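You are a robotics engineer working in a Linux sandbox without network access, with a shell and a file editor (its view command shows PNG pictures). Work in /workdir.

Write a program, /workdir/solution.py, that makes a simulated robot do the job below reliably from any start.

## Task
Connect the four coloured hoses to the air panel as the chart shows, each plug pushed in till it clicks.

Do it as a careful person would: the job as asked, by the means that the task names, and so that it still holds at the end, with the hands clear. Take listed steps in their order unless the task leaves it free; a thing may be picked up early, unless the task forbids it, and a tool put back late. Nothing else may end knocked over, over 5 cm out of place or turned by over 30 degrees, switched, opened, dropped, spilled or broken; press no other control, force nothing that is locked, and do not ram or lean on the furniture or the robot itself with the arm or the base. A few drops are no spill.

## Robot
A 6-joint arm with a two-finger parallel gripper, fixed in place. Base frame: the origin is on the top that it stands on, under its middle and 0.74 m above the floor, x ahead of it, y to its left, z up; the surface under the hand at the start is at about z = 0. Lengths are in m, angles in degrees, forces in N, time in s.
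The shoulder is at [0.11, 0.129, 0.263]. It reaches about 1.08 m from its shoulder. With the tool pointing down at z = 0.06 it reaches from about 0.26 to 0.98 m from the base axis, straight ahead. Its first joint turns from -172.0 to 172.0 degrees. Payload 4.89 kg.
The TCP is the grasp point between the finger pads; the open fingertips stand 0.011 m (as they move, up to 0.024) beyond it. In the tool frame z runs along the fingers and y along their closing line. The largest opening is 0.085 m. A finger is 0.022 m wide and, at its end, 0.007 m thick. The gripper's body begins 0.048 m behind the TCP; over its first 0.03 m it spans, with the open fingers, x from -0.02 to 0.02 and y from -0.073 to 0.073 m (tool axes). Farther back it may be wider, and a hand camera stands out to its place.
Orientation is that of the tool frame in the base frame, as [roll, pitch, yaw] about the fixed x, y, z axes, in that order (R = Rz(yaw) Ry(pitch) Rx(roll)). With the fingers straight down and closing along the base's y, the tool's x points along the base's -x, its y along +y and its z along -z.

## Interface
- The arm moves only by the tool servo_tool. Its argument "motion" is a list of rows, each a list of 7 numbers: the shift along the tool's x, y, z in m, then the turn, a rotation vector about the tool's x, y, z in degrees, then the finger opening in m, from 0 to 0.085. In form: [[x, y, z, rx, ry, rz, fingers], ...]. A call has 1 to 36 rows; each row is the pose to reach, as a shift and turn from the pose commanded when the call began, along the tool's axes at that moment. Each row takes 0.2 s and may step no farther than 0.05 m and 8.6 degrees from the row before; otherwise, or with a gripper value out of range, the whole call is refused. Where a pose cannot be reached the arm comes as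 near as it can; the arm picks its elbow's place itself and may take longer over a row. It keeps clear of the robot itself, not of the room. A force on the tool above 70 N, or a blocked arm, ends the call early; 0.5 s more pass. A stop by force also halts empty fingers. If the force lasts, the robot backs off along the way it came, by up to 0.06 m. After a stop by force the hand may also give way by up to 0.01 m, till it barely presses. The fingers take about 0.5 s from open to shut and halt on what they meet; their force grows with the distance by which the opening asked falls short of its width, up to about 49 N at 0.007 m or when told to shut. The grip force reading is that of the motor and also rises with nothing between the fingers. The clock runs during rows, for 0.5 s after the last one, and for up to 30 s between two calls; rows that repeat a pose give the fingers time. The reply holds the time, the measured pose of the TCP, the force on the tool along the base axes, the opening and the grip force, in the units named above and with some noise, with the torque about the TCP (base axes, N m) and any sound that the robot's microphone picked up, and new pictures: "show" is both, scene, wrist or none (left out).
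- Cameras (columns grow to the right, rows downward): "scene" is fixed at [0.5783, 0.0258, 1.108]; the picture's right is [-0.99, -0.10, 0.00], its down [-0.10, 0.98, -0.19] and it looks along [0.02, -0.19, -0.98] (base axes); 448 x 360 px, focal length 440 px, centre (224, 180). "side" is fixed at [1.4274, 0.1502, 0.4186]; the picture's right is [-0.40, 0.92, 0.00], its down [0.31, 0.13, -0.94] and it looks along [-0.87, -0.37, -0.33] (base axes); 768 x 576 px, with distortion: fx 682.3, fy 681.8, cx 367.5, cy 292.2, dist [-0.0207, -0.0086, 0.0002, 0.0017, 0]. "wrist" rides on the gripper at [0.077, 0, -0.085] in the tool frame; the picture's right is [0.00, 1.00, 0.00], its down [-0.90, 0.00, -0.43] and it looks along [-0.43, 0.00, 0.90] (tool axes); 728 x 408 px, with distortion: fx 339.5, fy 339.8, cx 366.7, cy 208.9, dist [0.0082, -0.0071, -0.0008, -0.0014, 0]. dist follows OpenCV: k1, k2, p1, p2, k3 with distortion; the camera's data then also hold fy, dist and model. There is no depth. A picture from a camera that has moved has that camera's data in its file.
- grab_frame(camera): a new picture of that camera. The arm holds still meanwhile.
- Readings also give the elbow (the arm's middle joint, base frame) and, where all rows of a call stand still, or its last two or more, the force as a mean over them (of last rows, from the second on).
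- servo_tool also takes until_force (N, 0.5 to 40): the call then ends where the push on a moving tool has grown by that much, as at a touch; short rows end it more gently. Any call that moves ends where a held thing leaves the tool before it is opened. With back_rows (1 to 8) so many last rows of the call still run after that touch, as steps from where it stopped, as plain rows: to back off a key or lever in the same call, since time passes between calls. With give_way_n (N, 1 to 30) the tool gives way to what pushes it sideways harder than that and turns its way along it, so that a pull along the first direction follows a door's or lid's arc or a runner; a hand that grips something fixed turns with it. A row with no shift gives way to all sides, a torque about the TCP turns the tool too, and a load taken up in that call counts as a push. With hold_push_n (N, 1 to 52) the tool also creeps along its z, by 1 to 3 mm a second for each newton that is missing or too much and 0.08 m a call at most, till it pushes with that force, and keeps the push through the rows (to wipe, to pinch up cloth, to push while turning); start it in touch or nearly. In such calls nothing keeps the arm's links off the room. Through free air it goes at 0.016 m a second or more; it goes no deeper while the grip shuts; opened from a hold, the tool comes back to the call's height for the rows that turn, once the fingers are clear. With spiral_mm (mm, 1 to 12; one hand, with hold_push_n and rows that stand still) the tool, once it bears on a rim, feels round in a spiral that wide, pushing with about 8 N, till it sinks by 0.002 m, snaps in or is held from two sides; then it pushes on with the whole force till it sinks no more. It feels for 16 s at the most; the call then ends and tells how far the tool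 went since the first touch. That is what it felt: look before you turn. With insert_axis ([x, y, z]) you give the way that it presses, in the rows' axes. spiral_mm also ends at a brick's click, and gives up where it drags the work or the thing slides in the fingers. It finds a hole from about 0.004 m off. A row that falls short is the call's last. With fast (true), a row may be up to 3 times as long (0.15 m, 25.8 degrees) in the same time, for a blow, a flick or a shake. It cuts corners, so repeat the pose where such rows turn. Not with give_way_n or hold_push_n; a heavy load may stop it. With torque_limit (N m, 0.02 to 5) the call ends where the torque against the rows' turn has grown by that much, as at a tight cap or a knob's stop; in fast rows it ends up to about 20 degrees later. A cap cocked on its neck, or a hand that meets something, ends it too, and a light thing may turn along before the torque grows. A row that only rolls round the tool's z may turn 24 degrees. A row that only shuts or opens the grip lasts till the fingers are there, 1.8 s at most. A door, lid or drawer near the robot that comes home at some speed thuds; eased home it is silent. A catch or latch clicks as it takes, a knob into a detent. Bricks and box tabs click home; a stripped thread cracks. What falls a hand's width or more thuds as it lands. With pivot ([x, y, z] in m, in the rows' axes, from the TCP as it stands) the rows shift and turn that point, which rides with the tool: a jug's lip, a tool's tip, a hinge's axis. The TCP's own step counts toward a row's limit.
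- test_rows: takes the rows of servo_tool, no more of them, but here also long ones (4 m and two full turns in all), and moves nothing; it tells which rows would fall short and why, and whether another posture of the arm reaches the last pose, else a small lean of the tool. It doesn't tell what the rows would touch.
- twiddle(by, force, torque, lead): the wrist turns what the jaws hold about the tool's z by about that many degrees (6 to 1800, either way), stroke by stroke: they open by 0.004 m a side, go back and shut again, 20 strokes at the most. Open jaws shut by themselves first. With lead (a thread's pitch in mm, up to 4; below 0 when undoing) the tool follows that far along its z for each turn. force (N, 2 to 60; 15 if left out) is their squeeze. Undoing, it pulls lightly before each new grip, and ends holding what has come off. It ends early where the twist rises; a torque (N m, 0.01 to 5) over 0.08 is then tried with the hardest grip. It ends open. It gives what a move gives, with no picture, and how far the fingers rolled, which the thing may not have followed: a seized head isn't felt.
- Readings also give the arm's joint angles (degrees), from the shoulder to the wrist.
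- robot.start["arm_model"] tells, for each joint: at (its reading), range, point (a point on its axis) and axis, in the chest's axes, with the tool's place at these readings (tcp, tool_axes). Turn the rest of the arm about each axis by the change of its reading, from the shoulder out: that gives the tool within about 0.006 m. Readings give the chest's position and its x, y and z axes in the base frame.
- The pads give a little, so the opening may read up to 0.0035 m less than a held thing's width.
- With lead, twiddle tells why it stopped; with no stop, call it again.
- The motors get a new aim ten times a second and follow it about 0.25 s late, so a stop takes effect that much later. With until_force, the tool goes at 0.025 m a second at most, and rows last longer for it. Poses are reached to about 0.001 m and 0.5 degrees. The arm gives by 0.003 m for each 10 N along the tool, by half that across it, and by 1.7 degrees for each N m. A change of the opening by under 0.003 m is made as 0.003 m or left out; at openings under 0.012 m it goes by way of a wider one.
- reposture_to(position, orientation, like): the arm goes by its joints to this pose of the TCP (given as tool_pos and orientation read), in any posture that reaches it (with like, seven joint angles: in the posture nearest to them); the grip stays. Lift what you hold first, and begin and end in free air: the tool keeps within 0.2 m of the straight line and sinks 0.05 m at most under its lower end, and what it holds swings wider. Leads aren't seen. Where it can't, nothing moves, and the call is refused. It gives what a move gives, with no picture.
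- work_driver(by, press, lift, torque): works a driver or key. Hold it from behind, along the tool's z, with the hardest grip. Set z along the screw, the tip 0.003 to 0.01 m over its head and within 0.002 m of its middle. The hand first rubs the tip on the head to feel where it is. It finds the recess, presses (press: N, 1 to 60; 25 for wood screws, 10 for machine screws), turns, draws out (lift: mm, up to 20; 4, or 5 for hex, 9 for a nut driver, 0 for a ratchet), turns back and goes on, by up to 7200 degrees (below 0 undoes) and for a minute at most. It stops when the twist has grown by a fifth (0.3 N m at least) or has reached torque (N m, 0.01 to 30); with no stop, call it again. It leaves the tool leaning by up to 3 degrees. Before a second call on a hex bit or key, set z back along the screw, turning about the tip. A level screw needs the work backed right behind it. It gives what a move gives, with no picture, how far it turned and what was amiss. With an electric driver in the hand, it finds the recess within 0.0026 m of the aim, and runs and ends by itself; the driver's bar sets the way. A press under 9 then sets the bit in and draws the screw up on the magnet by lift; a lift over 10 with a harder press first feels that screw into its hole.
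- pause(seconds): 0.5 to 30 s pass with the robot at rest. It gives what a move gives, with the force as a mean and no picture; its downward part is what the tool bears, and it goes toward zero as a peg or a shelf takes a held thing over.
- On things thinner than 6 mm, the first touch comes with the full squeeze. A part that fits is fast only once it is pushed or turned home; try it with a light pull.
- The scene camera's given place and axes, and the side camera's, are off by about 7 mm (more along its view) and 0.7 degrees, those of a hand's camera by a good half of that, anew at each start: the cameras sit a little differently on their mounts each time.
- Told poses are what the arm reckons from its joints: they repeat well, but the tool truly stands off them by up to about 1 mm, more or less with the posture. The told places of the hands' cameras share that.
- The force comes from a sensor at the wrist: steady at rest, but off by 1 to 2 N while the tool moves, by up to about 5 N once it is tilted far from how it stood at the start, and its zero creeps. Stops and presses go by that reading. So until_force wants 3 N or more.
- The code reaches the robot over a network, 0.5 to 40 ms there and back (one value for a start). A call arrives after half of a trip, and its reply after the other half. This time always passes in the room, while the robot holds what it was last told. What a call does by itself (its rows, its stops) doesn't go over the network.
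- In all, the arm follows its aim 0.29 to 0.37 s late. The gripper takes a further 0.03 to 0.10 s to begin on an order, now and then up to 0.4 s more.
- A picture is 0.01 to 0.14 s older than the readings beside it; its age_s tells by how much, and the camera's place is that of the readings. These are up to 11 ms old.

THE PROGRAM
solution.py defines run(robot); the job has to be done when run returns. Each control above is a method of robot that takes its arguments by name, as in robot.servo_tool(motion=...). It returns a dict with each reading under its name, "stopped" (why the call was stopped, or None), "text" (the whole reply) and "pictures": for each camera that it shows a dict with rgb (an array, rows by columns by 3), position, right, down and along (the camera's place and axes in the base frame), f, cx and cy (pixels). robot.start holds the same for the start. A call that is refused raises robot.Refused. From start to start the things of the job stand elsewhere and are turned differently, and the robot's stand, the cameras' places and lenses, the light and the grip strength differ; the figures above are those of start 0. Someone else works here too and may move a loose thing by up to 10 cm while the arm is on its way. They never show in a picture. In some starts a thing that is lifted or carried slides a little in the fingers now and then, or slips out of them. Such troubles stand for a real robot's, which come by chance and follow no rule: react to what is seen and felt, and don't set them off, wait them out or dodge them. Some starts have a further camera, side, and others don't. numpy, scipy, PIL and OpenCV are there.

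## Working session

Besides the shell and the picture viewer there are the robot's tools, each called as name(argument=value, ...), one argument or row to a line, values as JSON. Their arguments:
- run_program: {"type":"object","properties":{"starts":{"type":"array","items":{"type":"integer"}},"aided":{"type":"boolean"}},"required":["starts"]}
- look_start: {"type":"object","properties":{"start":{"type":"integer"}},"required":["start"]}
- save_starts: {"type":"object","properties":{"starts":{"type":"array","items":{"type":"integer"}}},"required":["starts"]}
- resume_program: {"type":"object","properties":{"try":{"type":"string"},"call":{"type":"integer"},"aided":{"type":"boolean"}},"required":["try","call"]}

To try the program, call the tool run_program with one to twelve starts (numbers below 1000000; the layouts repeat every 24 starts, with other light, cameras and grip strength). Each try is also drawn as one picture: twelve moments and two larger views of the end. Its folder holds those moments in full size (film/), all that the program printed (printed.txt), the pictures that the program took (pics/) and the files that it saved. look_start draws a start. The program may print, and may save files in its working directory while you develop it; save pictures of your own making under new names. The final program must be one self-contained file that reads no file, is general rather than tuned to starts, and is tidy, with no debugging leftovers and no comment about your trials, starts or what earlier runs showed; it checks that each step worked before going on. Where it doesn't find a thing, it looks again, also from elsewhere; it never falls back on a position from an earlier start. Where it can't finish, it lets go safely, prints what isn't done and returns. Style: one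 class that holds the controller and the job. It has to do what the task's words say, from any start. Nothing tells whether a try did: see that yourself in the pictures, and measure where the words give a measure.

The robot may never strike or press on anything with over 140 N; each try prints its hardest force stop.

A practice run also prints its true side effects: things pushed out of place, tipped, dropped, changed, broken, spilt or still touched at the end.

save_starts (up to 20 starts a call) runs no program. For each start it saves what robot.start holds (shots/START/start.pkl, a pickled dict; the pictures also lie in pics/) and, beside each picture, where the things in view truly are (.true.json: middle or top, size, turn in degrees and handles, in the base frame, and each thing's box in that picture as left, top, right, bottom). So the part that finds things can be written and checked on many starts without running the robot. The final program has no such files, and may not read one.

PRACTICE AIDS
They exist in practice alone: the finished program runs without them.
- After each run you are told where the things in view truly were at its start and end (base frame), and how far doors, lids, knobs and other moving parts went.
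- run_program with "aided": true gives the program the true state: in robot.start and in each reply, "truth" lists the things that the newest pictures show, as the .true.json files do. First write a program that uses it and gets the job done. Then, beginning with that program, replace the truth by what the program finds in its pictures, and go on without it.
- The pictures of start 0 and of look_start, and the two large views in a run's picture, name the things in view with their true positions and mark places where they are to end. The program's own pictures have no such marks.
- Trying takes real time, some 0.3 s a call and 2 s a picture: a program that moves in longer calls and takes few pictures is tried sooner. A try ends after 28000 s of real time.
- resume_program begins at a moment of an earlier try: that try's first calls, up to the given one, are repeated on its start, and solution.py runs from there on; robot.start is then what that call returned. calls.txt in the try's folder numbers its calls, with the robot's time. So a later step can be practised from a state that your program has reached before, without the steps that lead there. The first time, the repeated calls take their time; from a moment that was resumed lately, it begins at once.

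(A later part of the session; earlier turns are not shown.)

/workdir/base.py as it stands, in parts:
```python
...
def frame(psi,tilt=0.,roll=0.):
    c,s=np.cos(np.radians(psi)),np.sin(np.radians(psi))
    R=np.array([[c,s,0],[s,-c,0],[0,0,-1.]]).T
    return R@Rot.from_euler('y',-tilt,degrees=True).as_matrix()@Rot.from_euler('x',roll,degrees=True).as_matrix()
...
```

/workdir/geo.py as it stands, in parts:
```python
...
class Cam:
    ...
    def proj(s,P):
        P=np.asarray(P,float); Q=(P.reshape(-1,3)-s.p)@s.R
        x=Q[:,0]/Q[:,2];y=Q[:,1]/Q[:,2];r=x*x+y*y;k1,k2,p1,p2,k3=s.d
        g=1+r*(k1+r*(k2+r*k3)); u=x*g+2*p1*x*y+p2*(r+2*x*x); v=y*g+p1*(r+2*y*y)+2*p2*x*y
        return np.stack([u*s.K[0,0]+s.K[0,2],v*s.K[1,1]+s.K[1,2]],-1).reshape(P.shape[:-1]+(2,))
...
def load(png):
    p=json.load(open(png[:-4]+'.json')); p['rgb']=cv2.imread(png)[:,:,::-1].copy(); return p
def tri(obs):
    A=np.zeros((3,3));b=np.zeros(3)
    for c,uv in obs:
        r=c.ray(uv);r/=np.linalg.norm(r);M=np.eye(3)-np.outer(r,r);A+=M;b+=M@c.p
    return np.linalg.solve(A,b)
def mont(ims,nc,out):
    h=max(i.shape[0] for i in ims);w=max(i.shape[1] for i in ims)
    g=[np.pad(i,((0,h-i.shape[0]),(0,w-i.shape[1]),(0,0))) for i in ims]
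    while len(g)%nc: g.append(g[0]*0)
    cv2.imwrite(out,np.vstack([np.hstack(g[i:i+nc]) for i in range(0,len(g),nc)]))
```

```bash
cd /workdir; d=$(ls -d runs/* | tail -1); echo $d; cut -c1-420 $d/printed.txt | tail -22;  python3 - $d <<'E'
import sys
from geo import *
d=sys.argv[1]
fs=sorted(glob.glob(d+'/pics/*side.png'))[1:]
mont([cv2.imread(f)[:,100:700] for f in fs],4,'v/a.png')
fs=sorted(glob.glob(d+'/pics/*wrist.png'))[1:]
mont([cv2.imread(f) for f in fs[1:]],4,'v/b.png')
E
```

```text
runs/007_start0
t: 31.6 | tool_pos: [0.4199, -0.2899, 0.0595] | orientation: [180.0, -0.8, 90.0] | contact_force: [2.4, 12.6, 2.9] | moment: [0.12, -0.05, 0.06] | width: 0.0159 | grasp_force: 48.8
t: 32.6 | tool_pos: [0.4198, -0.2908, 0.0597] | orientation: [179.9, -1.0, 90.1] | contact_force: [3.3, 16.1, 3.6] | moment: [0.28, -0.09, 0.09] | width: 0.0159 | grasp_force: 48.7
t: 33.6 | tool_pos: [0.4199, -0.2921, 0.0597] | orientation: [179.8, -1.1, 90.2] | contact_force: [5.3, 18.7, 2.7] | moment: [0.21, -0.09, 0.14] | width: 0.0159 | grasp_force: 48.6
t: 34.6 | tool_pos: [0.4197, -0.2928, 0.0596] | orientation: [179.8, -1.2, 90.2] | contact_force: [5.3, 22.3, 4.4] | moment: [0.26, -0.1, 0.14] | width: 0.0159 | grasp_force: 48.8
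t: 35.6 | tool_pos: [0.4199, -0.2953, 0.0598] | orientation: [179.8, -1.2, 90.2] | contact_force: [5.5, 20.4, 4.0] | moment: [0.24, -0.07, 0.11] | width: 0.0159 | grasp_force: 48.6 | heard: snap
snap
t: 36.6 | tool_pos: [0.4201, -0.2955, 0.0594] | orientation: [180.0, -0.2, 89.9] | contact_force: [1.4, -2.4, -1.1] | moment: [0.03, -0.02, 0.04] | width: 0.0159 | grasp_force: 48.3
t: 38.0 | tool_pos: [0.4189, -0.2947, 0.0596] | orientation: [180.0, -0.1, 89.9] | contact_force: [0.6, 0.2, 0.5] | mean force: [0.73, -0.33, 0.14] | moment: [-0.03, 0.09, 0.0] | width: 0.0264 | grasp_force: 0.2
t: 39.2 | tool_pos: [0.4203, -0.285, 0.1401] | orientation: [179.9, -0.1, 89.9] | contact_force: [0.1, 0.0, -0.4] | moment: [-0.01, 0.01, -0.01] | width: 0.0264 | grasp_force: 0.1
t: 42.6 | tool_pos: [0.8503, 0.0004, 0.1984] | orientation: [-179.9, -0.4, -166.8] | contact_force: [-0.4, -0.3, -0.3] | moment: [0.03, -0.07, 0.0] | width: 0.0264 | grasp_force: 0.1
t: 45.8 | tool_pos: [0.8507, 0.0001, 0.1994] | orientation: [-179.9, -0.2, 102.8] | contact_force: [0.5, 0.2, -0.4] | moment: [-0.04, 0.07, 0.0] | width: 0.0264 | grasp_force: 0.1
t: 48.6 | tool_pos: [0.5495, 0.0006, 0.3992] | orientation: [-179.9, -11.9, 90.1] | contact_force: [-0.2, -0.1, 0.2] | moment: [0.01, 0.0, -0.01] | width: 0.0848 | grasp_force: 0.1
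[0.98, -0.1] {'stopped': None, 'every row is in reach': '', 'pictures': {}}
[0.95, -0.3] {'stopped': None, 'would fall short': 'row 1 (row 1: joint 3 at its end (1 is at the shoulder); short by 0.016 m and 1.0 degrees; no clear posture reaches the last pose from here; it does with the tool turned by [8.0, -29.0, 0.0] degrees about the base axes)', 'pictures': {}}
[0.92, -0.3] {'stopped': None, 'every row is in reach': '', 'pictures': {}}
[0.25, -0.1] {'stopped': None, 'would fall short': "row 1 (row 1: the arm would meet the robot's body; short by 0.092 m and 11.0 degrees; another posture of the arm reaches the last pose)", 'pictures': {}}
[0.2, -0.25] {'stopped': None, 'every row is in reach': '', 'pictures': {}}
[0.1, -0.3] {'stopped': None, 'every row is in reach': '', 'pictures': {}}
[0.1, -0.4] {'stopped': None, 'every row is in reach': '', 'pictures': {}}
[0.27, 0.0] {'stopped': None, 'would fall short': "row 1 (row 1: the arm would meet the robot's body; short by 0.088 m and 11.0 degrees; another posture of the arm reaches the last pose)", 'pictures': {}}
[0.1, -0.2] {'stopped': None, 'would fall short': "row 1 (row 1: the arm would meet the robot's body; short by 0.183 m and 18.0 degrees; no clear posture reaches the last pose from here)", 'pictures': {}}
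55.20549750328064
```

View /workdir/v/a.png

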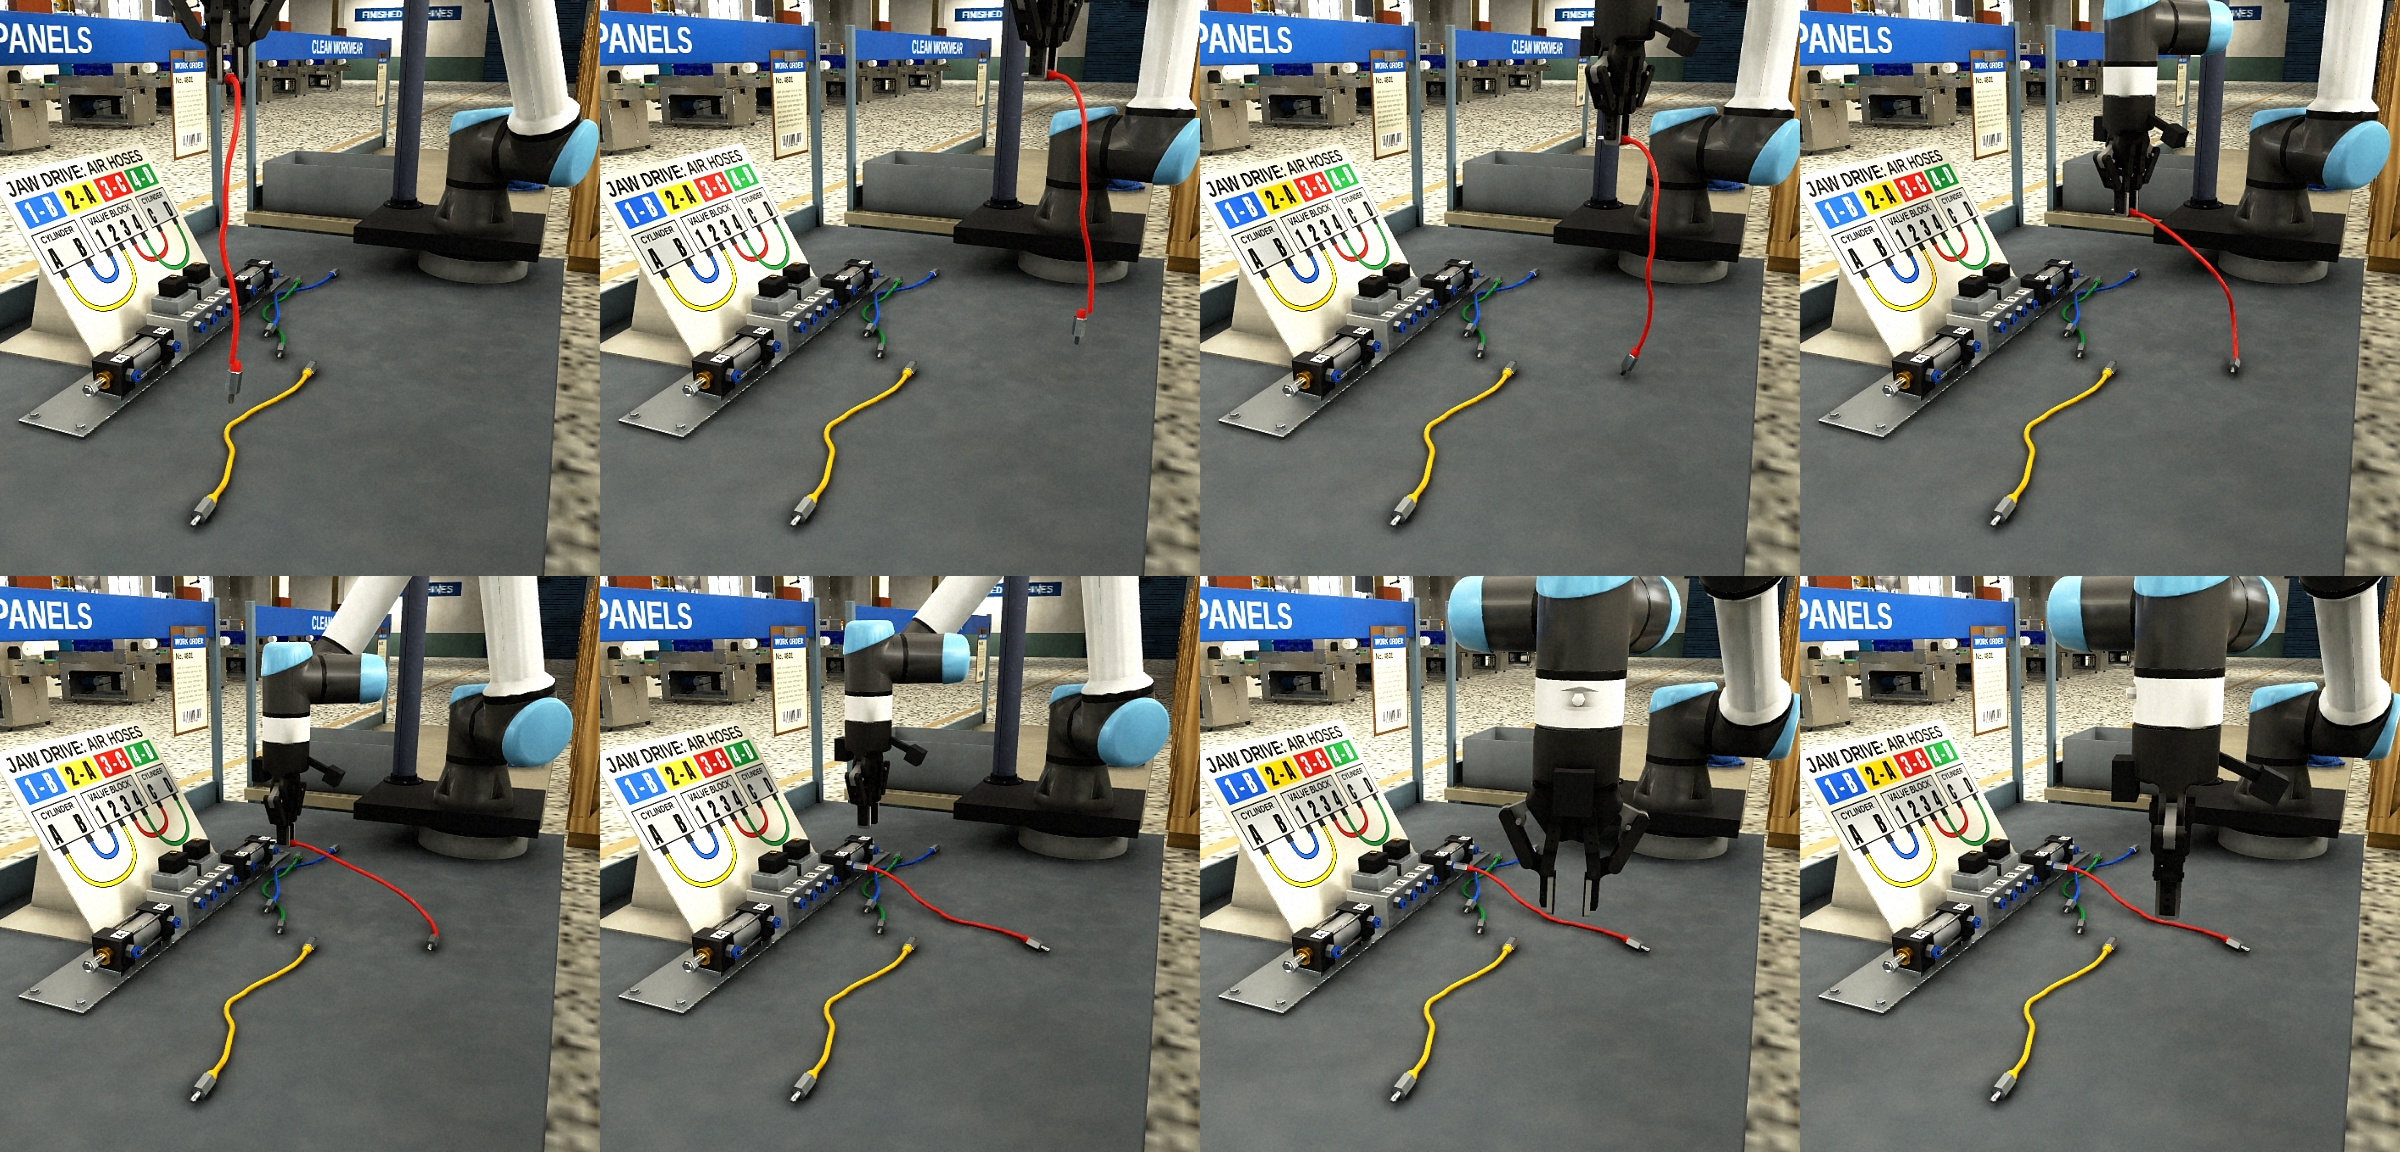

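View /workdir/v/b.png

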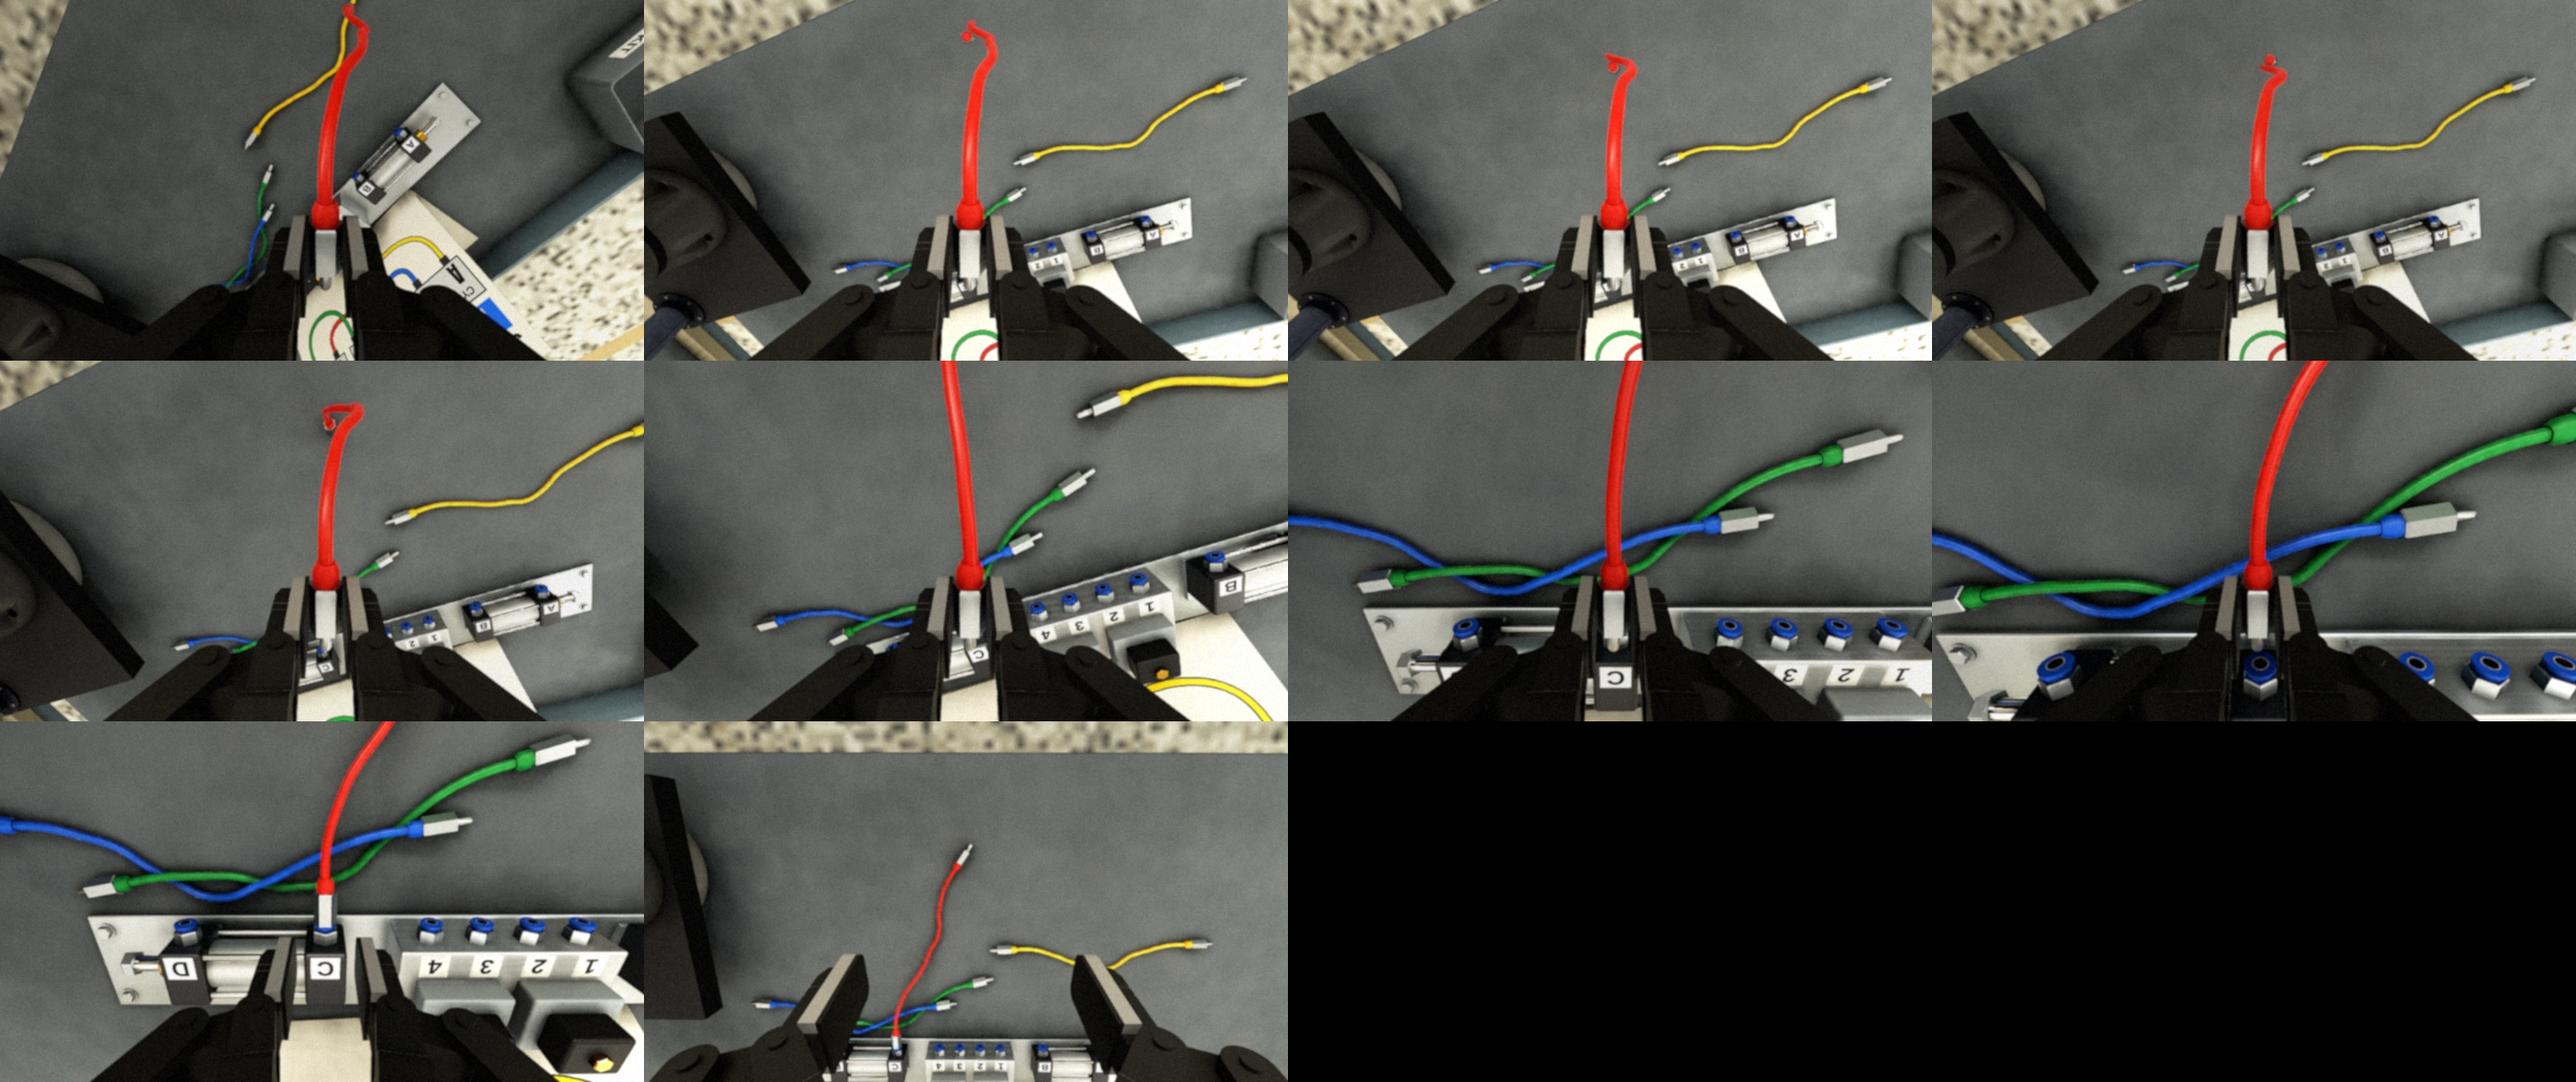

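```bash
cd /workdir; python3 - <<'E'
from geo import *
from base import frame
fs=sorted(glob.glob('runs/007_start0/pics/*side.png'))[-2:]
ims=[]
for f,ax in zip(fs,(frame(193)[:,1],frame(103)[:,0])):
    c=Cam(load(f)); s=np.arange(-0.11,0.11,0.0003); h=np.arange(0.16,-0.02,-0.0003); S,H=np.meshgrid(s,h)
    P=np.array([0.85,0,0.2-0.0243])+S[...,None]*ax+H[...,None]*np.array([0,0,1.]); uv=c.proj(P).astype(np.float32)
    im=(255*(cv2.remap(c.rgb[:,:,::-1],uv[...,0],uv[...,1],cv2.INTER_CUBIC)/255.)**0.6).astype(np.uint8)
    for k in np.arange(-0.1,0.101,0.02): im[::4,int((k+0.11)/0.0003)]=(255,0,255)
    for k in np.arange(0,0.15,0.02): im[int((0.16-k)/0.0003),::4]=(255,0,255)
    ims.append(im)
mont(ims,2,'v/a.png')
x=pickle.load(open('ba0.pkl','rb'))
f=sorted(glob.glob('runs/007_start0/pics/*wrist.png'))[-1]; c=Cam(load(f)); sd=Cam(load('shots/0/pics/000_side.png'))
print(tri([(c,(70,332-0)),(sd,(454,230))]), tri([(c,(33,60)),(sd,(640,246))]),tri([(c,(86,325)),(sd,(454,243))]))
E
```

```text
[ 0.13804482 -0.21793058  0.08008139] [0.18167948 0.13078467 0.0968489 ] [ 0.14032147 -0.2190353   0.05520461]
```

View /workdir/v/a.png

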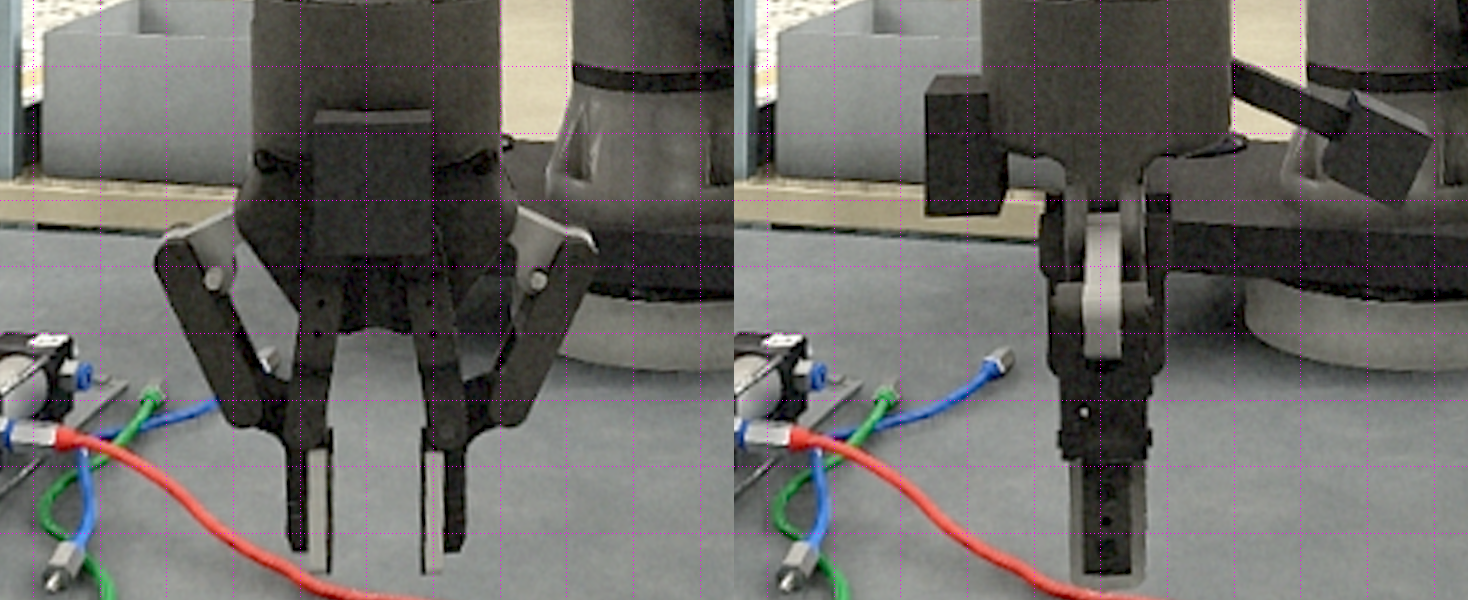

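```bash
cd /workdir; python3 - <<'E'
from geo import *
rows={}
for s in list(range(24))+list(range(1000,1020)):
    p=load(f'shots/{s}/pics/000_wrist.png'); c=Cam(p); im=c.rgb.astype(np.float32)
    lum=im.mean(2); sel=(lum>45)&(lum<170)&(im.max(2)-im.min(2)<0.35*lum)
    g=np.median(im[sel]/lum[sel][:,None],0); im=cv2.GaussianBlur(im/g,(0,0),0.7)
    hsv=cv2.cvtColor(im/255,cv2.COLOR_RGB2HSV); ch=im.max(2)-im.min(2)
    rows.setdefault('gain',[]).append([*g,np.median(lum[sel])])
    for t in json.load(open(f'shots/{s}/pics/000_wrist.true.json'))['things']:
        if 'air hose' in t['name']:
            col=t['name'].split()[0]; H={'red':2,'yellow':45,'green':130,'blue':220}[col]
            for P in (t['corners'][0],t['corners'][2]):
                u,v=c.proj(np.array(P)).round().astype(int)
                if 12<u<716 and 12<v<240:
                    w=np.s_[v-8:v+9,u-8:u+9]; m=(np.abs((hsv[w][...,0]-H+180)%360-180)<35)*ch[w]
                    k=m>0.8*m.max(); rows.setdefault(col,[]).append([np.median((hsv[w][...,0][k]-H+180)%360-180)+H,np.median(hsv[w][...,1][k]),np.median(ch[w][k])])
np.set_printoptions(suppress=True,precision=2)
for k,v in rows.items(): print(k,len(v),np.min(v,0),np.percentile(v,10,axis=0),np.median(v,0),np.max(v,0))
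import scipy; print(cv2.__version__,scipy.__version__,np.__version__)
E
```

```text
gain 44 [ 0.92  0.98  0.92 56.  ] [ 0.93  0.99  0.94 66.43] [ 1.    1.01  1.   79.33] [  1.06   1.04   1.09 114.67]
blue 37 [220.4    0.73  84.38] [221.23   0.76 100.63] [222.29   0.83 132.73] [224.3    0.91 171.98]
green 40 [128.27   0.63  49.81] [129.82   0.66  64.6 ] [130.87   0.72  83.43] [133.34   0.77 114.81]
yellow 16 [ 40.55   0.8  169.68] [ 41.03   0.84 174.17] [ 43.78   0.86 194.62] [ 53.63   0.93 219.69]
red 20 [  1.93   0.82 126.85] [  2.28   0.83 146.47] [  2.59   0.86 164.72] [  3.53   0.9  188.96]
4.12.0 1.16.1 2.3.5
```

```bash
cd /workdir; ls; cat geo.py base.py coarse.py mm.py
```

```text
ba0.pkl
ba0.py
base.py
coarse.pkl
coarse.py
geo.py
mm.py
mont.py
panm.py
pics
plugm.py
runs
shots
solution.py
start0
v
import numpy as np, cv2, json, pickle, glob
from scipy.spatial.transform import Rotation as Rot
class Cam:
    def __init__(s,p):
        s.p=np.array(p['position'],float); R=np.array([p['right'],p['down'],p['along']],float).T
        u,_,vt=np.linalg.svd(R); s.R=u@vt
        s.K=np.array([[p['f'],0,p['cx']],[0,p.get('fy',p['f']),p['cy']],[0,0,1.]]); s.d=np.array(p.get('dist',[0]*5),float); s.rgb=p.get('rgb')
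    def proj(s,P):
        P=np.asarray(P,float); Q=(P.reshape(-1,3)-s.p)@s.R
        x=Q[:,0]/Q[:,2];y=Q[:,1]/Q[:,2];r=x*x+y*y;k1,k2,p1,p2,k3=s.d
        g=1+r*(k1+r*(k2+r*k3)); u=x*g+2*p1*x*y+p2*(r+2*x*x); v=y*g+p1*(r+2*y*y)+2*p2*x*y
        return np.stack([u*s.K[0,0]+s.K[0,2],v*s.K[1,1]+s.K[1,2]],-1).reshape(P.shape[:-1]+(2,))
    def ray(s,uv):
        uv=np.asarray(uv,float); n=cv2.undistortPoints(uv.reshape(-1,1,2),s.K,s.d).reshape(-1,2)
        return (np.c_[n,np.ones(len(n))]@s.R.T).reshape(uv.shape[:-1]+(3,))
    def onz(s,uv,z):
        r=s.ray(uv); return s.p+r*((z-s.p[2])/r[...,2:3])
def load(png):
    p=json.load(open(png[:-4]+'.json')); p['rgb']=cv2.imread(png)[:,:,::-1].copy(); return p
def tri(obs):
    A=np.zeros((3,3));b=np.zeros(3)
    for c,uv in obs:
        r=c.ray(uv);r/=np.linalg.norm(r);M=np.eye(3)-np.outer(r,r);A+=M;b+=M@c.p
    return np.linalg.solve(A,b)
def mont(ims,nc,out):
    h=max(i.shape[0] for i in ims);w=max(i.shape[1] for i in ims)
    g=[np.pad(i,((0,h-i.shape[0]),(0,w-i.shape[1]),(0,0))) for i in ims]
    while len(g)%nc: g.append(g[0]*0)
    cv2.imwrite(out,np.vstack([np.hstack(g[i:i+nc]) for i in range(0,len(g),nc)]))
import numpy as np, cv2, pickle, time
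from scipy.spatial.transform import Rotation as Rot
def frame(psi,tilt=0.,roll=0.):
    c,s=np.cos(np.radians(psi)),np.sin(np.radians(psi))
    R=np.array([[c,s,0],[s,-c,0],[0,0,-1.]]).T
    return R@Rot.from_euler('y',-tilt,degrees=True).as_matrix()@Rot.from_euler('x',roll,degrees=True).as_matrix()
class B:
    def __init__(s,robot):
        s.r=robot; s.last=robot.start; s.w=s.last['width']; s.w=min(s.w,0.085); s.log=[]; s.cp,s.cR=s.pose(); s.quiet=False
    def pose(s):
        return np.array(s.last['tool_pos']),Rot.from_euler('xyz',s.last['orientation'],degrees=True).as_matrix()
    def go(s,p,R,w=None,step=0.04,ang=8.,hold=0,**kw):
        if w is not None: s.w=w
        for _ in range(4):
            p0,R0=s.cp,s.cR; d=R0.T@(np.array(p)-p0); rv=Rot.from_matrix(R0.T@R).as_rotvec(degrees=True)
            n=int(max(1,np.ceil(np.linalg.norm(d)/step),np.ceil(np.linalg.norm(rv)/ang)))
            rows=[[*(d*k/n),*(rv*k/n),s.w] for k in range(1,n+1)]
            rows+= [rows[-1]]*hold
            s.last=s.r.servo_tool(motion=[[float(v) for v in r] for r in rows[:36]],**kw)
            e=np.array(rows[:36][-1]); s.cp=p0+R0@e[:3]; s.cR=R0@Rot.from_rotvec(e[3:6],degrees=True).as_matrix()
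            if s.last['stopped'] or 'hold_push_n' in kw: s.cp,s.cR=s.pose(); break
            if np.linalg.norm(s.last['contact_force'])<2:
                mp,mR=s.pose(); s.cp=s.cp+0.3*(mp-s.cp); s.cR=s.cR@Rot.from_rotvec(0.3*Rot.from_matrix(s.cR.T@mR).as_rotvec()).as_matrix()
            if len(rows)<=36: break
        if not s.quiet: s.say()
        return s.last
    def snap(s,cam='wrist'):
        o=s.r.grab_frame(camera=cam); s.log.append((dict(s.last,pictures=None),o)); return o['pictures'][cam]
    def save(s): pickle.dump(s.log,open('log.pkl','wb'))
    def say(s):
        print(' | '.join(l for l in s.last['text'].split('\n') if not l.startswith(('chest','elbow','joint'))))
from geo import *
import time
def topview(c,o,yaw,us,vs,z,img):
    U,V=np.meshgrid(us,vs); cs,sn=np.cos(yaw),np.sin(yaw)
    P=np.stack([o[0]+cs*U-sn*V,o[1]+sn*U+cs*V,U*0+z],-1); uv=c.proj(P).astype(np.float32)
    return cv2.remap(img,uv[...,0],uv[...,1],cv2.INTER_LINEAR,borderMode=cv2.BORDER_REPLICATE)
def guesses(c):
    res=0.005
    def contrast(im):
        im=np.log(im+12); return np.tanh(4*(cv2.GaussianBlur(im,(0,0),0.9)-cv2.GaussianBlur(im,(0,0),5)))
    us=np.arange(-0.38,0.381,res); vs=np.arange(-0.15,0.04,res); U,V=np.meshgrid(us,vs); A=np.abs(U)
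    T=np.full(U.shape,80,np.float32)
    for (u0,u1,v0,v1,g) in [(0,.33,-.112,-.012,140),(0,.15,-.2,-.135,230),(0,.076,-.084,-.014,150),(.117,.243,-.059,-.014,35),(.143,.217,-.055,-.018,150),(.12,.14,-.034,-.016,170),(.22,.24,-.034,-.016,170),(.017,.055,-.085,-.045,25)]:
        T[(A>=u0)&(A<=u1)&(V>=v0)&(V<=v1)]=g
    T=contrast(T); T-=T.mean(); T/=(T*T).sum()
    g=np.arange(-0.8,0.8,res); o=np.array([0.55,-0.15]); out=[]
    top=contrast(topview(c,o,0,g,g,0.04,c.rgb.mean(2).astype(np.float32)))
    m=(len(g)/2,len(g)/2)
    for deg in np.arange(0,360,2.):
        yaw=np.radians(deg)
        im=cv2.warpAffine(top,cv2.getRotationMatrix2D(m,deg,1),top.shape)
        s=cv2.matchTemplate(im,T,cv2.TM_CCORR)
        j,i=np.unravel_index(s.argmax(),s.shape); u,v=g[i]-us[0],g[j]-vs[0]
        out.append((s.max(),o[0]+np.cos(yaw)*u-np.sin(yaw)*v,o[1]+np.sin(yaw)*u+np.cos(yaw)*v,yaw))
    out.sort(reverse=True); keep=[]
    for q in out:
        if all(np.hypot(q[1]-k[1],q[2]-k[2])>0.08 or np.cos(q[3]-k[3])<0.94 for k in keep): keep.append(q)
    return keep[:4]
if __name__=='__main__':
    ims=[];G={}
    for s in list(range(24))+list(range(1000,1020)):
        d=pickle.load(open(f'shots/{s}/start.pkl','rb')); c=Cam(d['pictures']['scene']); t=time.time()
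        k=guesses(c); q=k[0]; G[s]=q
        th={}
        for f in glob.glob(f'shots/{s}/pics/*.true.json'):
            for t_ in json.load(open(f))['things']:
                if 'plug' in t_['name']: th[(t_['name'][:1],tuple(t_['centre']))]=t_
        cs,sn=np.cos(q[3]),np.sin(q[3])
        pl=' '.join(f"{a}({1000*(cs*(p[0]-q[1])+sn*(p[1]-q[2])):.0f},{1000*(-sn*(p[0]-q[1])+cs*(p[1]-q[2])):.0f})" for a,p in sorted(th))
        print(s,'side' in d['pictures'],np.round([k[0][0],k[1][0]],2),np.round(q[1:3],3),round(np.degrees(q[3])),pl if s<24 else '')
        if s<24:
            im=topview(c,q[1:3],q[3],np.arange(0.65,-0.65,-0.003),np.arange(-0.3,0.6,0.003),0.02,c.rgb)[:,:,::-1].copy(); im[::10,:][:, 216]=255; im[100,::6]=255; im[200,::6]=255; cv2.putText(im,str(s),(5,25),0,0.9,(255,0,255),2); ims.append(im)
    mont(ims,5,'v/a.png'); pickle.dump(G,open('coarse.pkl','wb'))
import sys,glob,cv2
from geo import mont
d=sys.argv[1]; nc=int(sys.argv[2]); ids=sys.argv[3:]
fs=[f for i in ids for f in sorted(glob.glob(f'{d}/pics/{i}*.png'))]
ims=[]
for f in fs:
    im=cv2.imread(f); cv2.putText(im,f.split('/')[-1][:3],(5,22),0,0.7,(255,0,255),2); ims.append(im)
mont(ims,nc,'v/a.png')
```

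```bash
cd /workdir; cat ba0.py; cat solution.py | sed -n 60,200p; ls runs runs/*; ls shots/0 shots/0/*
```

```text
from geo import *
from scipy.optimize import least_squares
from scipy import ndimage as ndi
log=pickle.load(open('runs/003_start0/log.pkl','rb'))
views=[]
for rd,o in log:
    if 'wrist' in o['pictures']:
        p=o['pictures']['wrist']; c=Cam(p)
        Rt=Rot.from_euler('xyz',rd['orientation'],degrees=True).as_matrix()
        print(np.round(Rt.T@(c.p-rd['tool_pos']),4),np.round(Rot.from_matrix(Rt.T@c.R).as_rotvec(degrees=True),2),p['age_s'])
        views.append(c)
def holes(c):
    im=cv2.GaussianBlur(c.rgb.astype(np.float32),(0,0),0.6); r,g,b=im.transpose(2,0,1)
    blue=(b-np.maximum(r,g)>25)&(b>1.5*r)
    fill=ndi.binary_fill_holes(blue)&~blue
    lab,n=ndi.label(fill); out=[]
    lum=im.max(2)
    for i in range(1,n+1):
        m=lab==i
        if m.sum()<12: continue
        w=np.clip(50-lum,0,None)*m
        if w.sum()<100: continue
        out.append(ndi.center_of_mass(w)[::-1])
    return np.array(out).reshape(-1,2)
xs=[0.785,0.682,0.602,0.568,0.534,0.5,0.42,0.317]
P=np.array([[x,-0.310,0.033] for x in xs])
obs=[]
H=[holes(c) for c in views]
for it in range(2):
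    obs=[]
    for k,c in enumerate(views):
        if not len(H[k]): continue
        uv=c.proj(P)
        for j in range(8):
            d=np.linalg.norm(H[k]-uv[j],axis=1); dist=np.linalg.norm(c.p-P[j])
            if d.min()*dist/340<0.014: obs.append((k,j,H[k][d.argmin()]))
    import copy
    def res(x):
        Pp=x[:24].reshape(8,3); out=[]
        for k,j,uv in obs:
            c=copy.copy(views[k]); c.p=c.p+c.R@x[24:27]; c.R=c.R@Rot.from_rotvec(x[27:30]).as_matrix()
            out.append(c.proj(Pp[j])-uv)
        return np.r_[np.ravel(out),x[24:27]/0.02]
    r=least_squares(res,np.r_[P.ravel(),np.zeros(6)],loss='soft_l1',f_scale=0.5)
    P=r.x[:24].reshape(8,3); print(len(obs),np.round(P*1000,2),r.x[24:27]*1000,np.degrees(r.x[27:]),np.std(r.fun))
print(np.round(np.linalg.norm(np.diff(P,axis=0),axis=1)*1000,2))
for k in range(len(views)):
    e=np.array([r.fun[2*i:2*i+2] for i,o in enumerate(obs) if o[0]==k])
    if len(e): print(k,len(e),e.mean(0).round(2),e.std(0).round(2))
cov=np.linalg.inv(r.jac.T@r.jac)*0.4**2; print(np.sqrt(np.diag(cov))[-9:]*1000)
pickle.dump(r.x,open('ba0.pkl','wb'))
runs:
003_start0
004_start0
006_start0
007_start0

runs/003_start0:
calls.txt
film
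film.png
log.pkl
pics
printed.txt
solution.py

runs/004_start0:
calls.txt
film
film.png
log.pkl
pics
printed.txt
solution.py

runs/006_start0:
calls.txt
film
film.png
log.pkl
pics
printed.txt
solution.py

runs/007_start0:
calls.txt
film
film.png
log.pkl
pics
printed.txt
solution.py
shots/0/start.pkl

shots/0:
pics
start.pkl

shots/0/pics:
000_scene.json
000_scene.png
000_scene.true.json
000_side.json
000_side.png
000_side.true.json
000_wrist.json
000_wrist.png
000_wrist.true.json
```

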